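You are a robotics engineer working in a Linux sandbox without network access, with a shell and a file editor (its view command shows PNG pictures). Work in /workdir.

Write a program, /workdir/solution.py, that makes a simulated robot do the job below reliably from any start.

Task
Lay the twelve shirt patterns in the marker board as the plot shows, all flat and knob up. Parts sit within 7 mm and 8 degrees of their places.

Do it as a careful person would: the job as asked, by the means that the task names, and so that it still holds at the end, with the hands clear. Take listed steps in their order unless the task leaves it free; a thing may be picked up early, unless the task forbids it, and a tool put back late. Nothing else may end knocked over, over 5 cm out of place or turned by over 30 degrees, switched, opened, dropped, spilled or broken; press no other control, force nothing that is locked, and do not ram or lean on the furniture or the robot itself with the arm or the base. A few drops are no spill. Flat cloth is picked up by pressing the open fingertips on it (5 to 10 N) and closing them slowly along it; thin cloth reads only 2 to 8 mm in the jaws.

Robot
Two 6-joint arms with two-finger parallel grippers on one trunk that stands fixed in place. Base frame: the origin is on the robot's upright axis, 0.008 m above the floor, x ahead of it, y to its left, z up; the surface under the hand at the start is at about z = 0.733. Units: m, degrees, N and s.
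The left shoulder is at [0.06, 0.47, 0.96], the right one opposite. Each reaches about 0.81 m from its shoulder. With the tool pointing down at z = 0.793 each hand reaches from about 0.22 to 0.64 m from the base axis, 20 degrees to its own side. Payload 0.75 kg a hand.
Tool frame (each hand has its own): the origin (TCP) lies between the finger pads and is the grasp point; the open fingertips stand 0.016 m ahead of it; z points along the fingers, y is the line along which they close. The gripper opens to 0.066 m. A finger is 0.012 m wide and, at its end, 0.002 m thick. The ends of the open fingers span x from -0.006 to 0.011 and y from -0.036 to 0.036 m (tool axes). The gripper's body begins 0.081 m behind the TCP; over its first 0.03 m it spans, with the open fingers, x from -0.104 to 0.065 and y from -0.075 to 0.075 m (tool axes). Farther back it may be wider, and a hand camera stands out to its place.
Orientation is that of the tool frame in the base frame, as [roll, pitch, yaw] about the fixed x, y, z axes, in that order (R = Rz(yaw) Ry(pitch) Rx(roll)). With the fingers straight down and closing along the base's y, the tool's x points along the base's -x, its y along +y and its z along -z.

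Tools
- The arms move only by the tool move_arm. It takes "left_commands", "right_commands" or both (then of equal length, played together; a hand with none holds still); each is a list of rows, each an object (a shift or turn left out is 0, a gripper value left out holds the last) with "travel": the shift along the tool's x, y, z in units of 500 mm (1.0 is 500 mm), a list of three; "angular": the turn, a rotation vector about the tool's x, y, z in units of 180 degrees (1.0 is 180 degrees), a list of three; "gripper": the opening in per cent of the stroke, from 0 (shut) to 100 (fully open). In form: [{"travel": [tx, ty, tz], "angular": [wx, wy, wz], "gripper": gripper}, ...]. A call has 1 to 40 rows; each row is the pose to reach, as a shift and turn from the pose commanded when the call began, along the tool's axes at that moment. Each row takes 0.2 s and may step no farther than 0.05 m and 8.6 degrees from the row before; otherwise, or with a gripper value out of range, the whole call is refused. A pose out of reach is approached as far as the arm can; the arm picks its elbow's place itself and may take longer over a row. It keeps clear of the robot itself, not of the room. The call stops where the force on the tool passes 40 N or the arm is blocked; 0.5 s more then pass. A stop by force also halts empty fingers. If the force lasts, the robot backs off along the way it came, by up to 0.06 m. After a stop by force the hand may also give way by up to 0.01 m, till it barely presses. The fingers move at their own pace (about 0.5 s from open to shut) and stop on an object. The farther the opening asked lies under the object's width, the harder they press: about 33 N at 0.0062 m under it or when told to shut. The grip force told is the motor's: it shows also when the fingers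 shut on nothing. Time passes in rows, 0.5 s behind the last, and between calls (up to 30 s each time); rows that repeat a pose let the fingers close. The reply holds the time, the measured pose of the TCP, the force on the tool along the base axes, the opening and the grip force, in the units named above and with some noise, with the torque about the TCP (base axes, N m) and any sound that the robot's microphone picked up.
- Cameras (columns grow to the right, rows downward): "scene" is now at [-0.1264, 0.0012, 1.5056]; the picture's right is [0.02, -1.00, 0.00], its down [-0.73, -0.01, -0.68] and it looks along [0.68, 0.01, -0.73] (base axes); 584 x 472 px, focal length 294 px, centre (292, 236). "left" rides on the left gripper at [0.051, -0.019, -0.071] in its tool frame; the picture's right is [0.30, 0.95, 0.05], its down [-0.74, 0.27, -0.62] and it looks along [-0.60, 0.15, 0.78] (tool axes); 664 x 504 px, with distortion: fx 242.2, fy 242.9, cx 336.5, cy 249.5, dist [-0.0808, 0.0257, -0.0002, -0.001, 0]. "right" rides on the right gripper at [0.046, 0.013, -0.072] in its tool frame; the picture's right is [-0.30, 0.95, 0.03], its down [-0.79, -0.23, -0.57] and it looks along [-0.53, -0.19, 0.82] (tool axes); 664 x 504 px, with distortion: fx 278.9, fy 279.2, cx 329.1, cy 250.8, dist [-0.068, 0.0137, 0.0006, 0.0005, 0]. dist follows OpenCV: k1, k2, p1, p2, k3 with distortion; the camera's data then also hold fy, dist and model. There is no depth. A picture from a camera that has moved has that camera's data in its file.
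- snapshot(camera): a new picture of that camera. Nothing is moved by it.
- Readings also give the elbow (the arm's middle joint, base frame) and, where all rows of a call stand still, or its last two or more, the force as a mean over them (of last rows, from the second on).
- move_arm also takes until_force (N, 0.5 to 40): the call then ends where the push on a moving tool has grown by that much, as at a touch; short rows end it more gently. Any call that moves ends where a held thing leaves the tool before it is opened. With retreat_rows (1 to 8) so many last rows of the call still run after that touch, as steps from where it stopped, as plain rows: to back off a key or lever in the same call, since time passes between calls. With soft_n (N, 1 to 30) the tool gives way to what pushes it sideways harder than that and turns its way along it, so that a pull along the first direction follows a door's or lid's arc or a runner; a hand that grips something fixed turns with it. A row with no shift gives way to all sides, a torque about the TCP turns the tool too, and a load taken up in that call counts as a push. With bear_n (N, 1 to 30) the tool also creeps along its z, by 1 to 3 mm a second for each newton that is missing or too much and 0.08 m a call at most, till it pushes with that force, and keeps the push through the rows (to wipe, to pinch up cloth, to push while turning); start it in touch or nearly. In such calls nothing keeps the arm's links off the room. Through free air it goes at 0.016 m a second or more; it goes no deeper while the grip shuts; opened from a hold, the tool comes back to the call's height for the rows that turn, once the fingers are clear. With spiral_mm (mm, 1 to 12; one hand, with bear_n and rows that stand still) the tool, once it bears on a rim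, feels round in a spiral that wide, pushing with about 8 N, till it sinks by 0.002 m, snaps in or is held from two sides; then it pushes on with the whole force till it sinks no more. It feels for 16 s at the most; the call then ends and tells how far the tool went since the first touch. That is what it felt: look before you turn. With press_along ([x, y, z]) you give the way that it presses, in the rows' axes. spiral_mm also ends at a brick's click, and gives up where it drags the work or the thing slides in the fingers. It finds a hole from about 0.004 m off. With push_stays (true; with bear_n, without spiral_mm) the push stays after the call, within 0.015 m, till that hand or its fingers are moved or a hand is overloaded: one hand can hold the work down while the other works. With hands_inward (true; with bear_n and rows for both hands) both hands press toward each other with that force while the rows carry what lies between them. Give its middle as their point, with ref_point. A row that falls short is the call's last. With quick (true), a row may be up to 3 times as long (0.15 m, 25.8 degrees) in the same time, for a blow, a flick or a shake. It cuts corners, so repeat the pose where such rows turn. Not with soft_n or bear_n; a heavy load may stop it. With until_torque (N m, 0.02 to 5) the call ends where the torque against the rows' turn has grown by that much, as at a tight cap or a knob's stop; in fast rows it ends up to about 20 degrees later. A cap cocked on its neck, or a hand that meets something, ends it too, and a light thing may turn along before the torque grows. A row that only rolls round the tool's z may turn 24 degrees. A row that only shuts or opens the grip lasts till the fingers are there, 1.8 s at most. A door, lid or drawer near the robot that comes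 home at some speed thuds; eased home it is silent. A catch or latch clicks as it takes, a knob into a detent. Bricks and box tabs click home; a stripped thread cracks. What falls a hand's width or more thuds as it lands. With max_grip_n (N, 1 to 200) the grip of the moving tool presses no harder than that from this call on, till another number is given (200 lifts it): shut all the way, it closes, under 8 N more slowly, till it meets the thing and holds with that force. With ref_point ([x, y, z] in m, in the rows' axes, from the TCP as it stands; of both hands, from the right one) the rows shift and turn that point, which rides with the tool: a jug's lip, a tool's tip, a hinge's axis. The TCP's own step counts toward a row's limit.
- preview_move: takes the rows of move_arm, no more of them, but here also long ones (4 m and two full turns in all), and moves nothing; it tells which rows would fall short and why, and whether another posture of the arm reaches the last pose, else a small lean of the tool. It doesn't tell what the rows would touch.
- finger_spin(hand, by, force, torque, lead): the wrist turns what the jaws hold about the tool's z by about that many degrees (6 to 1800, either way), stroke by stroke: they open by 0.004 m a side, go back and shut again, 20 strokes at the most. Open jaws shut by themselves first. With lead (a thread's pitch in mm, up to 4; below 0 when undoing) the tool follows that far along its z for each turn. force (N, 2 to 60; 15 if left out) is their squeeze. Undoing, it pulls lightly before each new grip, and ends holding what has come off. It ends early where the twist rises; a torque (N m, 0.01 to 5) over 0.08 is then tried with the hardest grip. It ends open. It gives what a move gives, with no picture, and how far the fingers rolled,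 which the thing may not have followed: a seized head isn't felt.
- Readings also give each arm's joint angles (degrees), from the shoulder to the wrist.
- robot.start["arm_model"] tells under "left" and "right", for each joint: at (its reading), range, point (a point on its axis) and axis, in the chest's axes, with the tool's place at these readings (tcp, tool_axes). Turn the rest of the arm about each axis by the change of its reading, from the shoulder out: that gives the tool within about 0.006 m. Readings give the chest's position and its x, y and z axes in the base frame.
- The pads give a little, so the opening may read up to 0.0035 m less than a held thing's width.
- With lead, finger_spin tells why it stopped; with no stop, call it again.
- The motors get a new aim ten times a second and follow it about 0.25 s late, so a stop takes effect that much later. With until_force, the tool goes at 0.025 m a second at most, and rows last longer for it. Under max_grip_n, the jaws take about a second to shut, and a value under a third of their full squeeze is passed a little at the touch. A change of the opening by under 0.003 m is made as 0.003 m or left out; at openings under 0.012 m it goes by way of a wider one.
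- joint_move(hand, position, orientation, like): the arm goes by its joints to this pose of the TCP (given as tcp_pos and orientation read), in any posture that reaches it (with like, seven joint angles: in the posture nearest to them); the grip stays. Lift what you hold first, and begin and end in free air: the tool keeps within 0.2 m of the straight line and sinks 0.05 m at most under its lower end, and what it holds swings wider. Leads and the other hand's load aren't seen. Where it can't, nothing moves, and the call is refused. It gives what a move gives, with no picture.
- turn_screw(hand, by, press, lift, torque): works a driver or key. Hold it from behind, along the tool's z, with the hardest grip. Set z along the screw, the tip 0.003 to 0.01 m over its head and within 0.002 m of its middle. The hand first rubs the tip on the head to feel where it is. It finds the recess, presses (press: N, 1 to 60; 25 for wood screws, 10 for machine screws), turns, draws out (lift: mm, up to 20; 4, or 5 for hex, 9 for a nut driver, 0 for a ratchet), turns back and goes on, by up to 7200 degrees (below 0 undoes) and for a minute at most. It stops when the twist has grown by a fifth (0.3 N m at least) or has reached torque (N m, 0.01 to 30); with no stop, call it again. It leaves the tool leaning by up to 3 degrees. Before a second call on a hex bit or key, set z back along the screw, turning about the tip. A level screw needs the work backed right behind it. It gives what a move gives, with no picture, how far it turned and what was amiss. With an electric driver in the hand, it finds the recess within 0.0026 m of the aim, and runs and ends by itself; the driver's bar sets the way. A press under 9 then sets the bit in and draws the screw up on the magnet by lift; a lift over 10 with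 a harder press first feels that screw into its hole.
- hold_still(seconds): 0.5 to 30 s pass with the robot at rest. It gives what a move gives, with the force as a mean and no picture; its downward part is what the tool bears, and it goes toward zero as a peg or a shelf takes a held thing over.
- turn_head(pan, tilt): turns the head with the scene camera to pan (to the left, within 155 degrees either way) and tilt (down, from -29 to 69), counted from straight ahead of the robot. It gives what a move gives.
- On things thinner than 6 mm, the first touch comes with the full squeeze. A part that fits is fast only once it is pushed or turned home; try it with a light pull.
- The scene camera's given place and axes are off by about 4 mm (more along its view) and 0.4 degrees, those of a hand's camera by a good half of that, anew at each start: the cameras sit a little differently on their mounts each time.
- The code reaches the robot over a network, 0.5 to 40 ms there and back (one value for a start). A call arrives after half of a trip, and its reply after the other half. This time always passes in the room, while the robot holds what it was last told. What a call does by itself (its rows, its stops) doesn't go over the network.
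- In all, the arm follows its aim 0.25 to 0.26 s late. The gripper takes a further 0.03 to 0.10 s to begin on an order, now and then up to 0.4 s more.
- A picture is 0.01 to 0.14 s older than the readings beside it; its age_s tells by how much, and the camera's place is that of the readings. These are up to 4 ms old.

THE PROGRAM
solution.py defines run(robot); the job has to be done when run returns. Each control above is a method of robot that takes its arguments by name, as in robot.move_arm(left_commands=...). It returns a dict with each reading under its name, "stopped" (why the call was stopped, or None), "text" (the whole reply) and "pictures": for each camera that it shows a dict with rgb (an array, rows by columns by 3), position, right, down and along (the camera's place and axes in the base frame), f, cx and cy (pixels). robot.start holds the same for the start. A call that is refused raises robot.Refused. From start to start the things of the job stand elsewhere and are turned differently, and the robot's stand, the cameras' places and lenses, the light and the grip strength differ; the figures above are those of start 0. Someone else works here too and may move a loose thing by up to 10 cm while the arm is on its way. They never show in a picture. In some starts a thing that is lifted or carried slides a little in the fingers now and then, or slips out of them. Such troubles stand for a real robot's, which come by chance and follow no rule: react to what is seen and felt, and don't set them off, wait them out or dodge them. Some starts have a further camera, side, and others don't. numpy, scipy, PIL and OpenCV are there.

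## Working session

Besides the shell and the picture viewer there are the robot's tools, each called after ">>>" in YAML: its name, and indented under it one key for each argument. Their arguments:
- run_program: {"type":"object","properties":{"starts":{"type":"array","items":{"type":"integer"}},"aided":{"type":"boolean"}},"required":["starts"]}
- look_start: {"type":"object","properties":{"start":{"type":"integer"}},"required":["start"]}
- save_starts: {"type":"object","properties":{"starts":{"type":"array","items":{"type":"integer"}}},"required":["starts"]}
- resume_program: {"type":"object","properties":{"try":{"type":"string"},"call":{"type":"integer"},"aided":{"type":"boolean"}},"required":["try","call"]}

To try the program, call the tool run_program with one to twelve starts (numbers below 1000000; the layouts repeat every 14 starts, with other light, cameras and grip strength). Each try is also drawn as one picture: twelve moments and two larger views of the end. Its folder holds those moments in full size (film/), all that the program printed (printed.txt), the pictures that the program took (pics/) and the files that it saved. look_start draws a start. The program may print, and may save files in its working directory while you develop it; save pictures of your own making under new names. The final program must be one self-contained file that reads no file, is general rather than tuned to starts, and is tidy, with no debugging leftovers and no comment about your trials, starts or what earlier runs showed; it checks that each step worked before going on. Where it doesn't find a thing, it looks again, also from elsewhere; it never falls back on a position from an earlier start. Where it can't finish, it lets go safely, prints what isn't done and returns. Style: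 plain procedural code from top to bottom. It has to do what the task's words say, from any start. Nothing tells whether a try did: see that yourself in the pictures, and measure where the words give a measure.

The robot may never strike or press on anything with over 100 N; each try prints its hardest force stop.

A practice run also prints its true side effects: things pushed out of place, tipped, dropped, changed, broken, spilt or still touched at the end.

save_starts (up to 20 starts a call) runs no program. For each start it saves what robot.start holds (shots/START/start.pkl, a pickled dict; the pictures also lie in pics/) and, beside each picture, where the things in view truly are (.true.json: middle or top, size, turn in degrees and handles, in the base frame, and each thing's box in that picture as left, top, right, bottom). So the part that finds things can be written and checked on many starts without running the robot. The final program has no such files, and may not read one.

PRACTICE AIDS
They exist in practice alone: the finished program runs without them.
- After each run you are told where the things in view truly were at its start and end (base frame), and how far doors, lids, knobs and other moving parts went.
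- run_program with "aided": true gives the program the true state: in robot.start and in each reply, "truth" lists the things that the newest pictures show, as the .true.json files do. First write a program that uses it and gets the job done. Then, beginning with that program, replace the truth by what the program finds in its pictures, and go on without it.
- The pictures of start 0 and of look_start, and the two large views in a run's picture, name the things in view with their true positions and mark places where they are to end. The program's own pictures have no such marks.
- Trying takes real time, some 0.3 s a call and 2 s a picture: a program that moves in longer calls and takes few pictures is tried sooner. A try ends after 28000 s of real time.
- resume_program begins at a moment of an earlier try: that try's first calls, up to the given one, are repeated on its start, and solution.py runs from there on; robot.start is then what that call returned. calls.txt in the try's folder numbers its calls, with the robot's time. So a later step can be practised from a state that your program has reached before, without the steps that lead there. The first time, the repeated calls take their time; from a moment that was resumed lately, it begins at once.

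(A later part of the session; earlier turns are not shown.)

```bash
cd /workdir; cat src/f_plan.py src/g_move.py
```

```text
# ---------------------------------------------------------------- planning

DECK = np.array([0.175, 0.6, 0.85])  # how far the robot's own deck extends ahead, sideways and up
AISLE = 0.67                         # how far the room is free to either side of the board's middle
PAD = np.array([2.5, 0, 9]) * MM     # the point between the fingers that goes onto a knob's axis
GRIPPER = MM * np.array([(x, sign * y, z) for sign in (-1, 0, 1) for x, y, z in (
    (-104, 35, -90), (-110, 35, -140), (-30, 75, -81), (30, 75, -81), (68, 30, -63), (80, 35, -110))])
FINGER_BACKS = np.array([(x, y, 0.003) for x in (-0.005, 0.009) for y in (-0.018, 0.018)])
YAWS = np.arange(24) * 15 * DEG
LEANS = np.array([-42, -36, -29, -20, -10, 0, 12, 22, 30, 36, 41]) * DEG
REGRIP_COST = 4


def pointing(yaw, lean, point):
    """The tool pose that has that point of the tool at the origin, and leans toward the yaw from straight down."""
    return turned(yaw) @ frame(turn=np.multiply.outer(np.pi - lean, [0, 1, 0])) @ frame(-np.asarray(point))


def tip_height(tools):
    return apply(tools, np.array([(x, 0, FINGER[0, 0]) for x in FINGER[0, 1:3]]))[..., 2].min(-1)


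def grasps():
    """Tool poses on a knob in its pattern's frame, by lean and yaw. The fingertips stay just above the plate."""
    poses = pointing(YAWS, LEANS[:, None], PAD)
    poses[..., 2, 3] += PLATE * size() + 3 * MM - tip_height(poses)
    return poses


def room(points):
    """How far points are from the robot's deck and shoulders, the furniture beside the table and the plot's card."""
    distance = np.min([(np.abs(points) - DECK).max(-1), AISLE - size() * np.abs(in_board(points)[..., 0]),
                       length(np.abs(points[..., :2]) - ARM['left']['points'][1, :2]) - 0.085], 0)
    if CARD:
        x, y, z = np.moveaxis(apply(np.linalg.inv(CARD['pose']), points), -1, 0)
        wide, high = CARD['half']
        outside = [-0.02 - wide - x, x - 2 * wide, y - 1.4 * high, z - 0.01, -0.15 - z]
        distance = np.minimum(distance, np.max(outside, 0))
    return distance


def strain(hand, poses, name=None):
    """How awkward tool poses are: about 1 near a joint's limit or an obstacle, and steeply more beyond."""
    offsets = MEAN[BLOCK[hand + ' offset']]
    _, shoulder, elbow, twist, wrist, roll = np.moveaxis(inverse(hand, poses) - offsets, -1, 0) / DEG
    body = apply(poses, GRIPPER)
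    beneath = table() + FRAME_TOP * over_board(body, 0.05)
    margins = [(67.5 - shoulder) / 3, (elbow - 33) / 6, (160 - elbow) / 6, (110 - np.abs(twist)) / 10,
               (wrist - 14) / 5, (120 - wrist) / 4, (168 - np.abs(roll)) / 6, (room(body).min(-1) - 0.005) / 0.01]
    crowding = 0
    for other in FOUND - {name}:
        knob = body_pose(other)[:3, 3]
        beneath = np.maximum(beneath, (knob[2] + KNOB_TOP) * (length(body[..., :2] - knob[:2]) < 0.05))
        crowding += 2 * np.exp(-(length(apply(poses, FINGER_BACKS)[..., :2] - knob[:2]).min(-1) / 0.011) ** 2)
    margins = np.array(margins + [((body[..., 2] - beneath).min(-1) - 0.01) / 0.006])
    return crowding + np.where(margins > 0, np.exp(-np.abs(margins)), 1 - 30 * margins).sum(0)


def clearance_map(corner, extent, spacing, free, taken):
    """A function that tells how far points lie within the free outlines and outside the taken ones."""
    mask = np.zeros(np.round(np.divide(extent, spacing)).astype(int)[::-1], np.uint8)
    for value, outlines in (1, free), (0, taken):
        for outline in outlines:
            cv2.fillPoly(mask, [np.int32(16 * (outline[:, :2] - corner) / spacing)], value, shift=4)
    distance = spacing * (cv2.distanceTransform(mask, cv2.DIST_L2, 5) - cv2.distanceTransform(1 - mask, cv2.DIST_L2, 5))
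    return lambda points: ndimage.map_coordinates(distance.T, np.moveaxis(points[..., :2] - corner, -1, 0) / spacing,
                                                  order=0, mode='nearest')


def free_ground(name):
    """Tells how far points are from the board's frame and brackets and from the other patterns. The table
    ends soon before the board, so only the strip in line with the board counts."""
    strip = apply(body_pose('board'), size() * at_height(SQUARE * (0.45, BOARD_HALF[1] + 0.03), 0))
    taken = [*frame_bars(0.03, 0), *(footprint(other) for other in FOUND - {name})]
    return clearance_map((0.1, -0.8), (0.8, 1.6), MM, [strip], taken)


def resting_spots(name):
    """Spots in and beside the board where the pattern can be put down for a new grip, and at which yaws."""
    points = grid(np.arange(0.27, 0.55, 0.025), np.arange(-0.33, 0.34, 0.03)).reshape(-1, 2)
    spots = frame(np.c_[points, ground_under(points)])
    rim = size() * at_height(np.vstack([OUTLINE[name], along(OUTLINE[name], 0.012)[0], 0.5 * OUTLINE[name]]), 0)
    rims = apply(spots[:, None] @ turned(YAWS), rim)
    free = (free_ground(name)(rims).min(-1) > 0.012) & (room(rims).min(-1) > 0.02)
    return spots[free.any(1)], free[free.any(1)]


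def blindness(name, hand):
    """By lean and yaw, a cost that grows as the fingers hide more of the held pattern's outline."""
    shot, rim = ARM[hand]['shot'], size() * at_height(along(OUTLINE[name], 2 * MM)[0], PLATE)
    pixels = project(shot, apply(np.linalg.inv(grasps() @ ARM[hand]['mount']), rim))
    in_view = sample(open_view(shot, 2 * KNOB_RADIUS), np.vstack(pixels)).mean(1)
    return (0.22 / (in_view.reshape(len(LEANS), -1) + 0.05)) ** 2


def mistrust(hand, tools, failed):
    """A cost for tool poses near those at which that hand has failed."""
    return sum(2 * np.exp(-(length(apply(tools, GRIPPER) - apply(tool, GRIPPER)).mean(-1) / 0.05) ** 2)
               for other, tool in failed if other == hand)


def grasp_costs(name, poses, failed):
    """The cost of each grasp on the pattern at those poses, by hand, lean and yaw. A forward lean costs most:
    it brings the camera down, to where it sees the outlines poorly."""
    tools = poses[..., None, None, :, :] @ grasps()
    leaning = np.where(LEANS > 0, 1.2, 0.5) * (LEANS / (30 * DEG)) ** 2
    return np.stack([strain(hand, tools, name) + leaning[:, None] + blindness(name, hand)
                     + mistrust(hand, tools, failed) for hand in ARM], -3)


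def from_board(place):
    """A pose in the board's nominal drawing as a pose in the room."""
    return body_pose('board') @ turned(yaw_of(place), size() * place[:3, 3])


def in_place(name):
    if name not in FOUND - ASLANT:
        return False
    error = np.linalg.inv(from_board(PLACES[name])) @ body_pose(name)
    turn = wrapped(2 * yaw_of(error)) / 2 if KIND[name] == 'cuff' else yaw_of(error)
    return length(error[:2, 3]) < 5.3 * MM and abs(turn) < 5 * DEG


def blocked(name):
    """Whether a stray pattern lies in this one's place."""
    place = np.float32(footprint(name, from_board(PLACES[name]))[:, :2] / MM)
    return any(cv2.pointPolygonTest(place, tuple(point[:2] / MM), True) > 1.5
               for other in FOUND - {name} if not in_place(other) for point in along(footprint(other), 3 * MM)[0])


def plan_move(name, failed):
    """The hand and grasp for the pattern's next move, and where to put it down if one grasp can't take it
    to its place, or if that isn't free."""
    at_start, at_place = grasp_costs(name, np.array([body_pose(name), from_board(PLACES[name])]), failed)
    if KIND[name] == 'cuff':  # the same either way round
        at_place = np.minimum(at_place, np.roll(at_place, len(YAWS) // 2, -1))
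    direct = onward = at_place + 1000 * blocked(name)
    spots, free = resting_spots(name)
    if (at_start + direct).min() > REGRIP_COST and len(spots):
        unturned = grasp_costs(name, spots, failed)
        unturned[over_board(spots[:, :3, 3])] += 100 * blocked(name)
        at_rest = np.stack([np.roll(unturned, -k, -1) for k in range(len(YAWS))], 1)
        at_rest[~free] = np.inf
        for _ in range(2):
            by_rest = at_rest + REGRIP_COST + (at_rest + np.minimum(onward, at_place)).min((2, 3, 4), keepdims=True)
            onward = np.minimum(direct, by_rest.min((0, 1)))
    choice = np.unravel_index((at_start + onward).argmin(), onward.shape)
    rest = None
    if onward[choice] < direct[choice]:
        spot, yaw = np.unravel_index(by_rest[(..., *choice)].argmin(), free.shape)
        rest = spots[spot] @ turned(YAWS[yaw])
    note('plan', name, list(ARM)[choice[0]], round(LEANS[choice[1]] / DEG), choice[2] * 15, at_start[choice], onward[choice], None if rest is None else rest[:2, 3])  # DEV
    return list(ARM)[choice[0]], grasps()[choice[1:]], rest


def plan_righting(name, failed):
    """For a toppled pattern: a hand, its pose and opening for the grip, and its pose for letting go. The fingers
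    take the knob from the side, or all of the pattern where it is narrow. Then the hand leans the other way, so
    that the pattern drops onto its foot, or else lies better for the next try."""
    pose, yaws = body_pose(name), np.arange(72) * 5 * DEG
    corners = apply(pose, size() * np.vstack([KNOB, at_height(OUTLINE[name], 0), at_height(OUTLINE[name], PLATE)]))
    knob, across = pose[:3, 2], turned(yaws)[:, :3, 1]
    widths, endwise, bearing = np.ptp(corners @ across.T, axis=0), np.abs(across @ knob), np.arctan2(*knob[1::-1])
    by_knob = widths > 0.038
    depths = np.where(by_knob, 14, 3 + 8 * endwise) * MM * size()
    grips = frame(pose[:3, 3] + np.outer(depths, knob)) @ pointing(yaws, LEANS[:, None], PAD)
    grips[..., 2, 3] += np.maximum(corners[:, 2].min() + 0.5 * MM - tip_height(grips), -2 * MM)
    knob_in_hand = knob @ grips[..., :3, :3]
    tilts = np.arccos(np.clip(knob_in_hand @ pointing(0, LEANS, PAD)[:, 2, :3].T, -1, 1)) / DEG
    toppling = np.interp(tilts, [20, 40, 60, 180], [0, 2, 8, 12])
    costs = (toppling.min(-1) + (2 * np.sin(2 * (yaws - bearing)) * length(knob[:2])) ** 2
             + np.where(by_knob, (5 * endwise) ** 4 + np.exp(1 + 10 * knob_in_hand[..., 2]), widths / 0.02))
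    costs = np.array([costs + strain(hand, grips, name) + mistrust(hand, grips, failed) for hand in ARM])
    side, lean, yaw = np.unravel_index(costs.argmin(), costs.shape)
    hand, grip = list(ARM)[side], grips[lean, yaw]

    spots, free = resting_spots(name)
    ends = pointing(YAWS, LEANS[:, None], PAD)
    ends[..., 2, 3] += MM - np.minimum(tip_height(ends), apply(ends @ np.linalg.inv(grip), corners)[..., 2].min(-1))
    ends = np.array([*spots, frame(lying_flat(pose)[:3, 3])])[:, None, None] @ ends
    strains = strain(hand, ends, name)
    next_try = np.minimum(strains[:, 1], np.roll(strains[:, -2], len(YAWS) // 2, -1)).clip(0, 4)
    next_try = np.roll(next_try, round((yaws[yaw] - bearing) / YAWS[1]), -1) - 4 * np.r_[free.mean(1), -1][:, None]
    best = np.argmin(strains + toppling[lean, yaw][:, None] + next_try[:, None])
    note('righting', name, hand, 'tilt', np.arccos(knob[2]) / DEG, 'knob' if by_knob[yaw] else 'pinch', endwise[yaw], 'lean', LEANS[lean] / DEG, 'cost', costs.min(), 'end', tilts[lean, yaw][np.unravel_index(best, strains.shape)[1]], strains.ravel()[best], ends.reshape(-1, 4, 4)[best][:2, 3])  # DEV
    return hand, grip, 40 if by_knob[yaw] else 20 + widths[yaw] / 0.00066, ends.reshape(-1, 4, 4)[best]


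def packing(name):
    """Two poses close to the pattern's place: where it has most room to come down between the walls and the
    patterns that are there, and where it then leaves most room for those still to come; and the first one's gap."""
    laid = [other for other in FOUND - {name} if over_board(body_pose(other)[:3, 3])]
    area = -BOARD_HALF - 0.015, 2 * BOARD_HALF + 0.03, 0.2 * MM
    present = clearance_map(*area, [SQUARE * BOARD_HALF], [in_board(footprint(other)) for other in laid])
    coming = clearance_map(*area, [SQUARE], [apply(PLACES[other], at_height(OUTLINE[other], 0))
                                             for other in set(KIND) - {name, *laid}])
    shifts = grid(np.arange(-4.5, 4.6, 0.3), np.arange(-4.5, 4.6, 0.3)) * MM
    shifts = at_height(shifts[length(shifts) < 4.3 * MM], 0)
    poses = (frame(shifts) @ PLACES[name] @ turned(np.arange(-2, 2.1, 0.5)[:, None] * DEG)).reshape(-1, 4, 4)
    rim = at_height(np.vstack([OUTLINE[name], along(OUTLINE[name], 2 * MM)[0]]), 0)
    rims = apply(poses, rim)
    gaps = present(rims).min(1) / MM
    astray = length(rims - apply(PLACES[name], rim)).max(1) / MM
    askew = np.abs(wrapped(yaw_of(poses) - yaw_of(PLACES[name]))) / DEG
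    entry = np.argmax(np.minimum(gaps, 4) - 0.1 * astray - 0.2 * askew
                      - 0.02 * np.exp(-present(rims) / (2 * MM)).sum(1))
    in_the_way = np.exp(-coming(rims).clip(0, 0.03) / (3 * MM)).sum(1)
    way = length(rims - rims[entry]).max(1) / MM
    final = np.argmin(in_the_way + 0.1 * way + 2 * askew
                      + 1000 * np.maximum(0.5 - gaps, 0) + 100 * np.maximum(astray - 2.5, 0))
    note('pack', gaps[entry], (poses[entry] - PLACES[name])[:2, 3] / MM, (poses[final] - PLACES[name])[:2, 3] / MM, askew[[entry, final]])  # DEV
    return poses[entry], poses[final], gaps[entry] * MM


def route(hand, start, goal):
    """Tool poses from start to goal, on the curve and with the way round that strain the arm least."""
    share = np.linspace(0, 1, 25)
    unturned = turned(-heading(start)) @ frame(-start[:3, 3]) @ start
    tilting = unturned @ frame(turn=np.outer(share, turn_of(unturned.T @ turned(-heading(goal)) @ goal)))
    straight = start[:3, 3] + np.outer(share, goal[:3, 3] - start[:3, 3])
    inward = np.outer(4 * share * (1 - share), ([0.42, 0.25 * SIDES[hand], 0] - straight[12]) * [1, 1, 0])
    swing, name, routes = wrapped(heading(goal) - heading(start)), next(iter(HELD), None), []
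    for turn in swing, swing - np.copysign(2 * np.pi, swing):
        for bulge in 0, 0.5, 1, 1.5:
            for progress in share, share ** 2, 1 - (1 - share) ** 2:
                poses = turned(heading(start) + turn * progress, straight + bulge * inward) @ tilting
                cost = strain(hand, poses, name).mean() + 0.03 * abs(turn) + 0.1 * bulge
                cost += 100 * (np.abs(np.diff(inverse(hand, poses), axis=0)).max() > np.pi)  # past a joint's end
                if name:
                    cost += np.exp(-room(footprint(name, poses @ in_hand(name))).min(1) / 0.008).mean()
                routes.append((cost, poses))
    note('route', min(r[0] for r in routes), quiet=min(r[0] for r in routes) < 1)  # DEV
    return min(routes, key=lambda candidate: candidate[0])[1][1:]


def heading(tool):
    """The yaw of a tool that points downward."""
    return np.arctan2(-tool[0, 1], tool[1, 1])


def in_hand(name):
    return np.linalg.inv(tool_pose(HELD[name][0])) @ body_pose(name)


# ---------------------------------------------------------------- moving

SAG = np.array([0, 0.147, 0.14, 0.4, 0.4, 0]) * DEG           # how far the soft joints yield to 1 N m
STICTION = np.array([0.15, 0.1, 0.15, 0.2, 0.2, 0.2]) * DEG   # how far short they stop, without load
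TRAVEL_HEIGHT = 0.075                                         # of the TCP above the table, at least
WIDE, AROUND_KNOB, OFF_KNOB, SHUT = 100, 38, 28, 0            # openings in per cent


def between(start, goal, shift, turn):
    """Poses in even steps from start to goal, none longer than that shift and turn."""
    change = np.linalg.inv(start) @ goal
    count = int(max(length(change[:3, 3]) / shift, length(turn_of(change)) / turn)) + 1
    share = np.arange(1, count + 1)[:, None] / count
    return list(start @ frame(share * change[:3, 3], share * turn_of(change)))


def play(robot, hand, commands, opening=None):
    """Sends commanded poses as rows. Returns whether the arm got through them."""
    arm = ARM[hand]
    for first in range(0, len(commands), 40):
        batch = commands[first:first + 40]
        rows = [{'travel': (change[:3, 3] / 0.5).tolist(), 'angular': (turn_of(change) / np.pi).tolist()}
                for change in np.linalg.inv(arm['command']) @ batch]
        if opening is not None:
            rows[0]['gripper'] = opening
        try:
            reply = robot.move_arm(**{hand + '_commands': rows})
        except robot.Refused as refusal:
            print('A move of the %s arm was refused: %s' % (hand, refusal))
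            return False
        note_readings(reply)
        arm['command'] = batch[-1]
        if reply['stopped'] or any('out of reach' in key for key in reply):
            note('STOP', reply['stopped'] or [reply[k].split(': ')[1][:22] for k in reply if 'reach' in k][0])  # DEV
            arm.update(command=forward(hand, arm['angles'] + lag(hand, arm['angles'], 0)), adrift=True)
            return False
    return True


def jump(robot, hand, pose):
    """Goes to a pose as the arm reads it; from then on the commanded pose is known exactly."""
    orientation = Rotation.from_matrix(pose[:3, :3]).as_euler('xyz', degrees=True)
    posture = np.insert(inverse(hand, pose) / DEG, 2, 0)
    try:
        note_readings(robot.joint_move(hand=hand, position=pose[:3, 3].tolist(), orientation=orientation.tolist(),
                                       like=posture.tolist()))
        ARM[hand].update(command=pose, adrift=False)
    except robot.Refused as refusal:
        print('The %s arm could not be set anew: %s' % (hand, refusal))


def lag(hand, angles, ways):
    """How far the command has to lie beyond those angles for joints that reach them moving those ways."""
    torque = gravity_torque(hand, angles)
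    bias, friction = ARM[hand]['extra_lag']
    return bias - SAG * torque + ways * (STICTION + 0.1 * DEG * np.abs(torque) + friction)


def drive(robot, hand, poses, opening=None, free=True):
    """Takes the tool through true poses. In free air, what the joints miss at the end is allowed for next time."""
    arm = ARM[hand]
    angles, commands = arm['angles'], [arm['command']]
    for pose in poses:
        true_angles = inverse(hand, pose @ np.linalg.inv(block_frame(hand + ' stray', MEAN)))
        before, angles = angles, true_angles - joint_error(hand, true_angles - joint_error(hand, true_angles))
        ways = np.clip((angles - before) / (0.05 * DEG), -1, 1)
        commands += between(commands[-1], forward(hand, angles + lag(hand, angles, ways)), 0.04, 8 * DEG)
    done = play(robot, hand, commands[1:] + commands[-1:], opening)
    note('miss', (angles - arm['angles']) / DEG, (angles - before) / DEG, len(poses), free, quiet=True)  # DEV
    if done and free:
        miss = np.clip(angles - arm['angles'], -0.5 * DEG, 0.5 * DEG)
        arm['extra_lag'] = np.clip(arm['extra_lag'] + 0.2 * miss * [np.abs(ways), ways], -0.8 * DEG, 0.8 * DEG)
    return done


def move(robot, hand, goal, opening=None, free=True):
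    return drive(robot, hand, between(tool_pose(hand), goal, 0.012, 5 * DEG), opening, free)


def settle(robot, hand, goal, points, tolerance, free=True):
    """Moves until those points of the tool are that close to where the goal has them; asks less with each try.
    Returns whether they are at least roughly there."""
    def error():
        return length((apply(goal, points) - apply(tool_pose(hand), points)) * [1, 1, 0.7]).max()

    for attempt in range(12 if free else 3):
        if error() < tolerance * (1 + 0.1 * attempt) or not move(robot, hand, goal, free=free):
            break
    note('settled', attempt, error() / MM, free, quiet=error() < 2 * MM)  # DEV
    return error() < 4 * MM


def set_opening(robot, hand, opening):
    play(robot, hand, [ARM[hand]['command']] * 3, opening)


def clear_above(pose):
    return raised(pose, max(0, table() + TRAVEL_HEIGHT - pose[2, 3]))


def travel(robot, hand, goal, opening=None):
    """Rises clear of the knobs and goes to the goal, or to above it if it lies lower."""
    if tool_pose(hand)[2, 3] < table() + TRAVEL_HEIGHT - 0.005:
        move(robot, hand, clear_above(tool_pose(hand)))
    if ARM[hand]['adrift']:
        jump(robot, hand, raised(forward(hand, ARM[hand]['angles']), 0.02))
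    return drive(robot, hand, route(hand, clear_above(tool_pose(hand)), clear_above(goal)), opening)


def parking_pose(hand):
    return frame((0.29, 0.47 * SIDES[hand], 1.05)) @ pointing(0, 0, (0, 0, 0))


def park(robot, hand):
    if length(tool_pose(hand)[:3, 3] - parking_pose(hand)[:3, 3]) > 0.06:
        travel(robot, hand, parking_pose(hand))


def make_way(robot, hand):
    """Parks the other arm."""
    park(robot, 'right' if hand == 'left' else 'left')
```

```bash
cd /workdir; cat src/h_job.py src/z_dev.py
```

```text
# ---------------------------------------------------------------- looking

def follow(shot, name):
    """Fits a pattern where it was, or in a wider range if it fits better there. Returns as fit does."""
    share = fit(shot, name, 0.6 if name in HELD else 0.7)
    if share is None or share > 0.9:
        return share
    covariance = COVARIANCE.copy()
    loosen(name, slack(2, 8, 2.5, 4) if name in HELD else doubt(3, 4))
    better = fit(shot, name, max(0.72, share + 0.1))
    if not better:
        COVARIANCE[:] = covariance
    return better or share


def look(robot, hand, unsure=None):
    """Takes a picture and corrects the estimate by it. Its "seen" tells for each pattern how well it fitted."""
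    shot = take_picture(robot, hand)
    for name in FOUND:
        loosen(name, slack(0.5, 0.7, 0.3, 0.8) if name in HELD else doubt(0.15, 0.2))
    shot['seen'] = {'board': fit(shot, 'board', 0.7)}
    for name in sorted(FOUND - {unsure}, key=lambda name: (name not in HELD, list(KIND).index(name))):
        shot['seen'][name] = follow(shot, name)
    return shot


def look_at(robot, hand, point, distance, yaw=0, unsure=None):
    """Looks down on a point of the table from about that far, with the hand at about that yaw."""
    poses = frame([*point, table()]) @ pointing(YAWS, LEANS[:, None], (0.02 - 0.3 * distance, 0, distance))
    cost = 3 * strain(hand, poses) + (LEANS[:, None] / (25 * DEG)) ** 2 + wrapped(YAWS - yaw) ** 2
    make_way(robot, hand)
    travel(robot, hand, poses[np.unravel_index(cost.argmin(), cost.shape)], WIDE)
    return look(robot, hand, unsure)


def overview(robot):
    """A picture from the head that shows the board and the plot, or None."""
    for pan, tilt in (0, 47), (12, 52), (-12, 42):
        robot.turn_head(pan=pan, tilt=tilt)
        shot = take_picture(robot, 'scene')
        if find_board(shot) and find_card(shot):
            return shot
    return None


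def calibrate(robot, hand):
    """Finds how the camera sits from the fingertips, and the arm's errors from views of the board."""
    board, fingers, views = body_pose('board')[:2, 3], False, 0
    for yaw, distance in (-30, 0.2), (30, 0.17), (70, 0.12), (-90, 0.17), (-140, 0.12), (-45, 0.09), (0, 0.22), (-60, 0.15):
        shot = look_at(robot, hand, board, distance, yaw * SIDES[hand] * DEG)
        fingers = fit(shot, hand, 0.7) or fingers
        views += bool(shot['seen']['board'])
        if fingers and views >= 6:
            break
    return bool(fingers) and views >= 4


def study_plot(robot, hand, margin):
    """Reads the places from where the hand's camera sees the plot largest, with that margin to the fingers."""
    spots = [CARD['pose'][:3, 3] + (x, y, z) for x in np.arange(-0.45, -0.16, 0.04)
             for y in np.arange(-0.15, 0.16, 0.05) for z in np.arange(0, 0.25, 0.05)]
    poses = frame(spots)[:, None, None] @ pointing(np.arange(-40, 41, 10) * DEG, np.c_[0:71:7] * DEG, (0, 0, 0))
    poses = poses[strain(hand, poses) < 0.3]
    rim = apply(CARD['pose'], at_height(along(SQUARE * (CARD['half'] + margin), 0.03)[0], 0))
    shot = take_picture(robot, hand)
    pixels = project(shot, apply(np.linalg.inv(poses @ ARM[hand]['mount']), rim))
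    extent = np.ptp(pixels, axis=1).min(1) * (sample(shot['open'], pixels).min(1) > 0.99)
    if extent.max() > 0:
        make_way(robot, hand)
        travel(robot, hand, poses[extent.argmax()], WIDE)
        PLACES.update(read_plot(look(robot, hand)) or {})
    return bool(PLACES)


def nearer_hand(point):
    return 'left' if point[1] > 0 else 'right'


def examine(robot, name, point):
    """Looks at a point from four sides. Returns whether the pattern lies there, on whatever face."""
    shots = [note_clues(look_at(robot, nearer_hand(point), point, 0.11, yaw * DEG), name)
             for yaw in (-135, -45, 45, 135)]
    pose, (colour, _, outline) = match_anyhow(shots, name, point)
    note('examined', name, pose[:3, 3], np.arccos(pose[2, 2]) / DEG, colour, _, outline)  # DEV
    if min(colour, outline) > 0.5 and all(length((body_pose(other) - pose)[:3, 3]) > 0.01 for other in FOUND):
        set_pose(name, pose, doubt(1.5, 2, 1.5, 5))
        if toppled(name) or fit(shots[-1], name, 0.6) != 0:
            FOUND.add(name)
            ASLANT.add(name)
    return name in FOUND


def toppled(name):
    return body_pose(name)[2, 2] < np.cos(50 * DEG)


def search(robot, name):
    """Looks over the table for a lost pattern, first where it last was. Returns whether it is found."""
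    last = body_pose(name)[:2, 3]
    spots = apply(body_pose('board'), at_height(np.vstack(grid([-0.45, -0.2, 0.2, 0.45], [-0.1, 0.15])), 0))[:, :2]
    spots = [last] * 2 * int(on_table(last)) + 2 * sorted(spots, key=lambda spot: length(spot - last))
    examined = []
    for index, spot in enumerate(spots):
        if name in FOUND:
            break
        shot = look_at(robot, nearer_hand(spot), spot, 0.18 if index < 10 else 0.12, wrapped(2.5 * index))
        for point in sorted((patch.mean(0)[:2] for patch in patches(shot, name)), key=lambda p: length(p - last)):
            if name not in FOUND and sum(length(point - other) < 0.025 for other in examined) < 2:
                examined.append(point)
                examine(robot, name, point)
    return name in FOUND


# ---------------------------------------------------------------- picking and laying

def holding(hand):
    return 0.6 < ARM[hand]['width'] / (2 * KNOB_RADIUS * size()) < 1.35


def let_go(robot, name):
    """Opens the fingers off the knob, draws them straight up, and looks whether the pattern lies flat."""
    hand, pose = HELD[name][0], body_pose(name)
    del HELD[name]
    set_pose(name, lying_flat(pose), doubt(1.5, 2, 2, 5))
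    if not holding(hand):
        print('The %s slipped out of the fingers.' % name)
        FOUND.discard(name)
        return
    set_opening(robot, hand, OFF_KNOB)
    for rise, opening in (0.022, None), (0.035, WIDE):
        move(robot, hand, raised(tool_pose(hand), rise), opening)
        shot = look(robot, hand)
    rim, flat = footprint(name), lying_flat(body_pose(name))
    note('flat', name, (rim[:, 2].min() - flat[2, 3]) / MM, (rim[:, 2].max() - flat[2, 3]) / MM, free_ground(name)(rim).min() / MM, shot['seen'][name])  # DEV
    ASLANT.add(name)
    if rim[:, 2].max() < flat[2, 3] + 2.5 * MM or free_ground(name)(along(rim, MM)[0]).min() > 1.5 * MM:
        ASLANT.discard(name)
        set_pose(name, flat, doubt(1.5, 2))
    if follow(shot, name) == 0:
        FOUND.discard(name)


def pick(robot, name, hand, grasp):
    """Takes the pattern by its knob. Returns False if it isn't where the plan had it, or didn't come along."""
    planned, tool = footprint(name), body_pose(name) @ grasp
    make_way(robot, hand)
    if not travel(robot, hand, raised(tool, 0.08) if tool[2, 0] > 0.1 else tool @ frame((-0.015, 0, -0.08)), WIDE):
        return False
    if name not in ASLANT:
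        find_pattern(look(robot, hand, unsure=name), name)
    elif look(robot, hand)['seen'][name] == 0:
        FOUND.discard(name)
    if name not in FOUND:
        return False
    if KIND[name] == 'cuff' and length(footprint(name) - planned).min() > 0.03:
        set_pose(name, body_pose(name) @ turned(np.pi), doubt(1, 2))
    if length(footprint(name) - planned).max() > 0.015:
        return False
    for height, tolerance in (0.022, 2 * MM), (0, MM):
        expected = body_pose(name)
        if not (move(robot, hand, raised(expected @ grasp, height + MM), AROUND_KNOB)
                and settle(robot, hand, raised(expected @ grasp, height), PAD[None], tolerance)):
            return False
        if look(robot, hand)['seen'][name] == 0:
            FOUND.discard(name)
        if name not in FOUND or length((body_pose(name) - expected)[:3, 3]) > 5 * MM:
            return False
    check('pregrip', name)  # DEV
    set_opening(robot, hand, SHUT)
    note('grip', ARM[hand]['width'] / MM)  # DEV
    if not holding(hand):
        set_opening(robot, hand, AROUND_KNOB)
        FOUND.discard(name)
        return False
    note_grip(name, hand)
    move(robot, hand, clear_above(tool_pose(hand)))
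    return still_held(robot, name)


def still_held(robot, name):
    """Looks how the pattern sits in the fingers, if it does."""
    hand = HELD[name][0]
    seen = holding(hand) and look(robot, hand)['seen'][name] != 0
    check('held', name)  # DEV
    return seen


def bring(robot, name, pose, tolerance, free=True):
    """Settles the held pattern at a pose."""
    grip = in_hand(name)
    return settle(robot, HELD[name][0], pose @ np.linalg.inv(grip), footprint(name, grip), tolerance, free)


def carry(robot, name, pose):
    """Takes the held pattern to above a pose, in a second go if the arm is stopped."""
    hand = HELD[name][0]
    return any(holding(hand) and travel(robot, hand, pose @ np.linalg.inv(in_hand(name))) for _ in range(2))


def put_down(robot, name, pose):
    """Sets the held pattern down at a pose, or where it is if the arm can't get there."""
    if not carry(robot, name, pose):
        pose = lying_flat(body_pose(name))
    for height, tolerance in (8 * MM, 3 * MM), (0, 1.5 * MM):
        if still_held(robot, name) or holding(HELD[name][0]):
            bring(robot, name, raised(pose, height), tolerance, free=height > 0)


def lay(robot, name):
    """Lowers the held pattern at its place and slides it up to its neighbours. Returns whether it got there."""
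    hand = HELD[name][0]
    if KIND[name] == 'cuff':
        either = PLACES[name] @ turned(np.array([0, np.pi]))
        tools = np.array([from_board(place) for place in either]) @ np.linalg.inv(in_hand(name))
        PLACES[name] = either[strain(hand, tools, name).argmin()]
    if not carry(robot, name, from_board(PLACES[name])):
        return False
    for height, tolerance in (24 * MM, 2 * MM), (9 * MM, 1.2 * MM), (7.5 * MM, 0.85 * MM):
        if not still_held(robot, name):
            return False
        entry, final, gap = packing(name)
        if not bring(robot, name, raised(from_board(entry), height), max(tolerance, 0.35 * gap)):
            return False
    move(robot, hand, raised(from_board(entry), 0.7 * MM) @ np.linalg.inv(in_hand(name)), free=False)
    still_held(robot, name)
    bring(robot, name, raised(from_board(entry), 0.7 * MM), 1.5 * MM, free=False)
    bring(robot, name, raised(from_board(final), 0.5 * MM), 0.8 * MM, free=False)
    for other in FOUND - {name}:
        loosen(other, doubt(0.7, 1))
    still_held(robot, name)
    return True


def set_upright(robot, name, failed):
    """Takes a toppled pattern to free ground and tips it toward its foot. It has to be found anew after that."""
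    hand, grip, opening, end = plan_righting(name, failed)
    failed.append((hand, grip))
    FOUND.discard(name)
    make_way(robot, hand)
    before = grip @ frame((0, 0, -0.025))
    if not (travel(robot, hand, before, opening) and settle(robot, hand, before, PAD[None], 1.5 * MM)):
        return
    settle(robot, hand, grip, PAD[None], MM, free=False)
    set_opening(robot, hand, SHUT)
    note('pinched', ARM[hand]['width'] / MM)  # DEV
    robot.snapshot(camera=hand)  # DEV
    for step, goal in (move, raised(grip, 0.08)), (travel, raised(end, 0.06)), (move, raised(end, 4 * MM)), (move, end):
        if ARM[hand]['width'] > 2 * MM:
            step(robot, hand, goal)
    robot.snapshot(camera=hand)  # DEV
    set_pose(name, frame(apply(tool_pose(hand), PAD[None])[0]), doubt(10, 90))
    set_opening(robot, hand, opening)
    move(robot, hand, tool_pose(hand) @ frame((0, 0, -0.025)))


def handle(robot, name):
    """Moves one pattern to its place, with as many grips as that takes."""
    failed = []
    for _ in range(10):
        if not search(robot, name) or in_place(name) or (blocked(name) and not over_board(footprint(name)).any()):
            return
        if toppled(name):
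            set_upright(robot, name, failed)
            continue
        hand, grasp, rest = plan_move(name, failed)
        origin = body_pose(name)
        if not (pick(robot, name, hand, grasp) and (rest is not None or lay(robot, name))):
            note('FAILED', name, name in FOUND, name in HELD, holding(hand))  # DEV
            failed.append((hand, origin @ grasp))
            rest = origin
        if name in HELD:
            if rest is not None:
                put_down(robot, name, rest)
            let_go(robot, name)
            check('laid' if rest is None else 'put', name)  # DEV


def inspect(robot):
    """Looks at the board from several sides. A pattern that doesn't show where it should be counts as lost."""
    unseen = set(FOUND)
    for hand, yaw in ('left', -30), ('left', -140), ('left', 50), ('right', 30), ('right', 140), ('right', -50):
        shot = look_at(robot, hand, body_pose('board')[:2, 3], 0.13, yaw * DEG)
        unseen -= {name for name, share in shot['seen'].items() if share}
        if not any(in_place(name) for name in unseen):
            break
    note('inspected', *unseen)  # DEV
    FOUND.difference_update(unseen)


def run(robot):
    load_arms(robot.start)
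    for hand in ARM:
        jump(robot, hand, parking_pose(hand))
    scene = overview(robot)
    if scene is None:
        print('Not done: the marker board and the plot were not found.')
        return
    if not (calibrate(robot, 'right') and calibrate(robot, 'left')):
        print('Not done: the hands could not be calibrated on the board.')
        return
    find_card(scene)
    if not any(study_plot(robot, hand, margin) for margin in (0.025, 0.045, 0.015) for hand in ARM):
        print('Not done: the plot could not be read.')
        return
    for name in KIND:
        find_pattern(scene, name)
    note('missing', *(set(KIND) - FOUND))  # DEV
    for name in KIND:
        search(robot, name)
    order = sorted(KIND, key=lambda name: -apply(PLACES[name], at_height(OUTLINE[name], 0)).mean(0) @ [0.8, 1, 0])
    for _ in range(4):
        for name in order:
            handle(robot, name)
        inspect(robot)
        left = [name for name in order if not in_place(name)]
        if not left:
            break
    for hand in ARM:
        park(robot, hand)
    print('Not done: %s not in place.' % ', '.join(left) if left else 'All twelve patterns lie flat in their places.')


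# ---- development wrapper
import pickle, time, traceback
EVENTS = []
DEV = {'call': 0, 'truth': None}
np.set_printoptions(precision=2, suppress=True, linewidth=220)
def fmt(a):
    return '%.2f' % a if isinstance(a, (float, np.floating)) else '[' + ' '.join('%.2f' % v for v in a.ravel()) + ']' if isinstance(a, np.ndarray) else str(a)
def flush():
    if FITS or FINDS:
        EVENTS.append(('fits', DEV['call'], [(f[0], f[1], f[2], f[3], [(t[0], None, t[2].astype('f4'), None, t[4].astype('f4')) for t in f[4]], f[5]) for f in FITS], list(FINDS), snapshot_state(False)))
        FITS.clear(); FINDS.clear()
def snapshot_state(cov=True):
    return dict(MEAN=MEAN.copy(), COV=COVARIANCE.copy() if cov else None, FOUND=set(FOUND), ASLANT=set(ASLANT), HELD=dict(HELD), WHITE=dict(WHITE), PLACES=dict(PLACES), CARD=dict(CARD), ARM={h: {k: v for k, v in a.items() if k != 'shot'} for h, a in ARM.items()})
def note(*a, quiet=False):
    EVENTS.append(('note', DEV['call'], a, quiet))
def check(tag, name):
    EVENTS.append(('check', DEV['call'], tag, name, snapshot_state(False), DEV['truth']))
class Logged:
    def __init__(s, r): s.r = r; s.start = r.start; s.Refused = r.Refused
    def __getattr__(s, m):
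        def call(**kw):
            flush(); DEV['call'] += 1
            st = snapshot_state() if m == 'snapshot' else None
            r = getattr(s.r, m)(**kw)
            d = {k: v for k, v in r.items() if k != 'pictures'}
            d['pictures'] = {c: {k: v for k, v in p.items() if k != 'rgb'} for c, p in r.get('pictures', {}).items()}
            if m == 'snapshot': DEV['truth'] = r.get('truth')
            EVENTS.append(('call', DEV['call'], m, kw, d, st))
            return r
        return call
real_run = run
def run(robot):
    t0 = time.process_time()
    EVENTS.append(('start', 0, {k: v for k, v in robot.start.items() if k != 'pictures'}))
    r = Logged(robot)
    try:
        real_run(r)
    except Exception:
        print(traceback.format_exc()[-900:])
    r.snapshot(camera='scene'); check('end', None)
    print('calls', DEV['call'], 'cpu %.0f' % (time.process_time() - t0), '; '.join([' '.join(map(fmt, (e[1], *e[2]))).replace('True', 'T').replace('False', 'F') for e in EVENTS if e[0] == 'note' and e[2][0].isupper()][:12]))
    pickle.dump(EVENTS, open('log.pkl', 'wb'))
```

```bash
cd /workdir/dev; ls; cat build.py ed.py x_topple.py; cat lg.py; cat v6.py v7.py; ls ../runs
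```

```text
a.png
allfits.pkl
build.py
cal0.pkl
cal0b.pkl
cal3.pkl
cal3b.pkl
core.py
cs.pkl
deck.pkl
ed.py
finger.pkl
fingerviews.pkl
kin.py
lg.py
lib0.py
lib1.py
lib2.py
lib3.py
m_a.png
m_b.png
m_c.png
mont.py
mosaic.pkl
mosaic.png
mt.py
o1.txt
o2.txt
ov0
ov11
ov2
ov5
plotviews.pkl
rp.py
src_011
src_012
state0.pkl
state11.pkl
state2.pkl
state5.pkl
t1.py
t10.py
t11.py
t2.py
t3.py
t4.py
t5.py
t6.py
t7.py
t8.py
t9.py
topples.pkl
u1.py
u10.py
u11.py
u12.py
u13.py
u14.py
u15.py
u2.py
u3.py
u4.py
u5.py
u6.py
u7.py
u8.py
u9.py
v1.py
v2.py
v3.py
v4.py
v5.py
v6.py
v7.py
vis0.py
x_topple.py
zm.py
import glob,sys,re
final=len(sys.argv)>1 and sys.argv[1]=='final'
s=''.join(open(f).read() for f in sorted(glob.glob('/workdir/src/[a-y]_*.py' if final else '/workdir/src/[a-z]_*.py')))
if final: s=re.sub(r'\n{4,}','\n\n\n',''.join(l for l in s.splitlines(True) if not l.rstrip().endswith('# DEV')))
else: s+=''.join(open(f).read() for f in sys.argv[1:])
compile(s,'s','exec'); open('/workdir/solution.py','w').write(s); print(len(s.splitlines()),'lines')
def sub(f,*pairs):
    import glob
    p=glob.glob(f'/workdir/src/{f}_*.py')[0]; s=open(p).read()
    for a,b in zip(pairs[::2],pairs[1::2]):
        assert s.count(a)==1,(s.count(a),a)
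        s=s.replace(a,b)
    open(p,'w').write(s)
def fn(f,name,text):
    import glob,re
    p=glob.glob(f'/workdir/src/{f}_*.py')[0]; s=open(p).read()
    a=s.index(f'def {name}('); m=re.search(r'\n+(?=[^\s])|\n*\Z',s[a:])
    if text.strip(): s=s[:a]+text.strip('\n')+s[a+m.start():]
    else: s=s[:a]+s[a+m.end():]
    open(p,'w').write(s)


RNG = np.random.default_rng()
def handle(robot, name):
    if name in DEV or name in ('sleeve 2', 'left front', 'back'): return
    DEV[name] = 1
    edge = name not in SMALL or RNG.random() < 0.25
    for attempt in range(3):
        if not search(robot, [name], body_pose(name)[:2, 3]): return
        cost = grasp_costs(name, body_pose(name), [])
        if edge:
            side = np.sign(in_board(body_pose(name)[:3, 3])[0])
            goals = np.array([from_board(turned(RNG.random() * 7, [side * (0.146 + RNG.normal() * 0.008), RNG.uniform(-.12, .06), 0])) for _ in range(6)])
            cost = cost + grasp_costs(name, goals, [])
            k, h, l, y = np.unravel_index(cost.argmin(), cost.shape)
            goal = goals[k] @ grasps()[l, y]
        else:
            cost = cost + cost[:, ::-1] + 20 * (np.abs(LEANS[:, None]) < 35 * DEG) + RNG.random(cost.shape) * 2
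            h, l, y = np.unravel_index(cost.argmin(), cost.shape)
            goal = body_pose(name) @ grasps()[-1 - l, y]
        hand = list(ARM)[h]
        if pick(robot, name, hand, grasps()[l, y]): break
        if name in HELD: let_go(robot, name)
    else: return
    travel(robot, hand, goal if edge else raised(goal, 0.07))
    point = body_pose(name)[:2, 3]
    del HELD[name]; FOUND.discard(name)
    set_opening(robot, hand, OFF_KNOB)
    note('dropped', name, point, edge)
    for yaw in -135, -45, 45, 135:
        look_at(robot, hand, point, 0.11, yaw * DEG)
        note('view', name)
def inspect(robot): pass
from core import *
def rundir(k):
    return sorted(glob.glob(f'/workdir/runs/*{k}'))[-1]
def load(k):
    d=rundir(k); return d,pickle.load(open(d+'/log.pkl','rb'))
def restore(st):
    k=len(MEAN)-len(st['MEAN'])
    if k:
        st['MEAN']=np.insert(st['MEAN'],[4]*k,0)
        if st['COV'] is not None: st['COV']=np.insert(np.insert(st['COV'],[4]*k,0,0),[4]*k,0,1)
    MEAN[:]=st['MEAN']
    if st['COV'] is not None: COVARIANCE[:]=st['COV']
    for k in ('FOUND','HELD','WHITE','PLACES','CARD'): globals()[k].clear(); globals()[k].update(st[k])
    for h in ARM: ARM[h].update(st['ARM'][h])
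def picfile(d,E,c):
    S=[e[1] for e in E if e[0]=='call' and e[2]=='snapshot']; e=[e for e in E if e[0]=='call' and e[1]==c][0]
    fs=sorted(f for f in glob.glob(d+'/pics/*.png') if '/000_' not in f); fs.sort(key=lambda f:int(os.path.basename(f).split('_')[0]))
    f=d+'/pics/%03d_%s.png'%(c,e[3]['camera'])
    return (fs[S.index(c)] if len(fs)==len(S) else f),e
def reshot(d,E,c):
    f,e=picfile(d,E,c); cam=e[3]['camera']; restore(e[5])
    return take_picture(Fake({'pictures':{cam:dict(e[4]['pictures'][cam],rgb=cv2.imread(f)[...,::-1])}}),cam)
def true_pose(n,t,s):
    o=OUTLINE[n]; c=(o.min(0)+o.max(0))/2*s
    return turned(t['yaw']*DEG,[*t['centre'][:2],t['centre'][2]-.01*s])@frame([*-c,0])
def truth_of(n,T):
    k=KIND[n].replace('left ','').replace('right ','')+' pattern'; p=body_pose(n); c=[t for t in T or [] if t['name']==k]
    return min(c,key=lambda t:length(t['centre'][:2]-p[:2,3])) if c else None
def show(d,E,calls,out='a.png',cols=2,sc=1.2):
    ims=[]
    S=[e[1] for e in E if e[0]=='call' and e[2]=='snapshot']
    for c in calls:
        c=max(k for k in S if k<=c)
        shot=reshot(d,E,c); F=[f for e in E if e[0]=='fits' and e[1]==c for f in e[2]]; im=overlay(shot,F,sc); cv2.putText(im,str(c),(5,22),0,.7,(0,255,255),2); ims.append(cv2.resize(im,(int(664*sc),int(504*sc)))[:int(400*sc)])
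    while len(ims)%cols: ims.append(ims[0]*0)
    cv2.imwrite(out,np.vstack([np.hstack(ims[i:i+cols]) for i in range(0,len(ims),cols)]))
def listing(E,a=0,b=1e9,v=0):
    for e in E:
        if not a<=e[1]<=b: continue
        if e[0]=='note' and (not e[3] or v>1 or (v and e[2][0]!='miss')): print(e[1],*map(fmt,e[2]))
        if e[0]=='fits' and v: print(e[1],' fits',' '.join('%s:%d/%d'%(f[0][:3]+f[0][-1],f[1]*100,f[2]) for f in e[2]),*['find %s:%d'%(f[0],f[1]*100) for f in e[3] if f[1]])
        if e[0]=='check' and e[3]:
            restore(e[4]); n=e[3]; t=truth_of(n,e[5]); p=body_pose(n); s=''
            if t: q=true_pose(n,t,size()); s='err %s %.1f tilt %d/%.1f'%(fmt((p-q)[:3,3]*1e3),wrapped(yaw_of(p)-yaw_of(q))/DEG,t['tilt'],np.arccos(min(p[2,2],1))/DEG)+' z %s'%t['foot_top_z']
            if n in HELD: s+=' slid %s %s'%(fmt(MEAN[BLOCK[n]][:3]*1e3),fmt(MEAN[BLOCK[n]][3:]/DEG))
            if e[2]=='laid': s+=' off %s %.1f'%(fmt((in_board(p[:3,3])-PLACES[n][:2,3])*1e3),wrapped(yaw_of(p)-yaw_of(from_board(PLACES[n])))/DEG)
            if v or e[2]!='held': print(e[1],e[2],n,s)
if __name__=='__main__':
    d,E=load(sys.argv[1]); a=sys.argv[2:]
    if a and a[0]=='show': show(d,E,list(map(int,a[1:])))
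    else: listing(E,*map(int,a))
from lg import *
from functools import lru_cache
load=lru_cache(2)(load)
cases=pickle.load(open('topples.pkl','rb'))
def shots_of(k):
    r,n,p,V,t=cases[k]; d,E=load(r); S=[]
    for c in V:
        s=reshot(d,E,c); st=[e for e in E if e[0]=='fits' and e[1]==c]
        if st: MEAN[:]=st[0][4]['MEAN']
        s['pose']=camera_pose(s); S.append(s)
    return n,p,t,S
def crop(s,c,im=None,w=50,sc=2):
    px=project(s,apply(np.linalg.inv(s['pose']),np.array([c])))[0]
    im=s['rgb'][...,::-1].clip(0,255).astype('u1') if im is None else im
    k=im.shape[0]/s['rgb'].shape[0]
    return cv2.resize(cv2.getRectSubPix(im,(int(2*w*k),int(2*w*k)),tuple(map(float,px*k))),(200,200),interpolation=cv2.INTER_CUBIC)
def tile(ims,cols=8):
    while len(ims)%cols: ims.append(ims[0]*0)
    cv2.imwrite('a.png',np.vstack([np.hstack(ims[i:i+cols]) for i in range(0,len(ims),cols)]))
if __name__=='__main__':
    ims=[]
    for k in (6,13,18,22,23,26,30,31,32,36,38,41):
        n,p,t,S=shots_of(k); ims+=[crop(s,t['centre'],w=65) for s in S]
    tile(ims)
else:
    import core
    real_cp=core.camera_pose
    core.camera_pose=lambda shot,state=MEAN: shot['pose'] if 'pose' in shot else real_cp(shot,state)
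from v6 import *
def draw(s,n,P,c,w):
    im=cv2.resize(s['rgb'][...,::-1].clip(0,255).astype('u1'),None,fx=2,fy=2,interpolation=cv2.INTER_CUBIC)
    for pts,col in (at_height(OUTLINE[n],0),(0,0,255)),(at_height(OUTLINE[n],PLATE),(0,255,0)),(at_height(RING,KNOB_TOP),(0,255,255)):
        px=project(s,apply(s['from room']@P,size()*pts)); cv2.polylines(im,[((px+.5)*32-8).astype('i4')],True,col,1,16,4)
    return crop(s,c,im,w)
ims=[]
for k in (map(int,sys.argv[1:]) if sys.argv[1:] else range(len(cases))):
    n,p,t,S=shots_of(k); c=np.array(t['centre'])
    if length(c[:2]-p)>.1: continue
    t0=time.time()
    for s in S: note_clues(s,n)
    P,l=match_anyhow(S,n,c[:2]+[.01,-.01]); o=OUTLINE[n]; m=apply(P,size()*np.array([[*(o.min(0)+o.max(0))/2,.01]]))[0]
    vis=sum(sample(s['open'],project(s,apply(s['from room'],footprint(n,P)))[None]).mean() for s in S)/4
    print(k,n,'tilt %d/%.0f'%(t['tilt'],np.arccos(P[2,2])/DEG),'dyaw %.0f'%(wrapped(np.arctan2(P[1,0],P[0,0])-t['yaw']*DEG)/DEG),((m-c)/MM).round(),l,'vis %.2f %.1fs'%(vis,time.time()-t0))
    if sys.argv[1:]: ims+=[draw(s,n,P,c,75 if n in SMALL else 150) for s in S]
if ims: tile(ims)
002_start1
003_start0
004_start0
004_start3
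004_start6
005_start0
005_start3
006_start0
006_start11
006_start2
006_start5
007_start5
008_start0
009_start0
010_start0
011_start1
011_start2
011_start3
011_start6
012_start11
012_start4
012_start5
012_start6
012_start7
013_start10
013_start12
013_start13
013_start4
013_start8
013_start9
```

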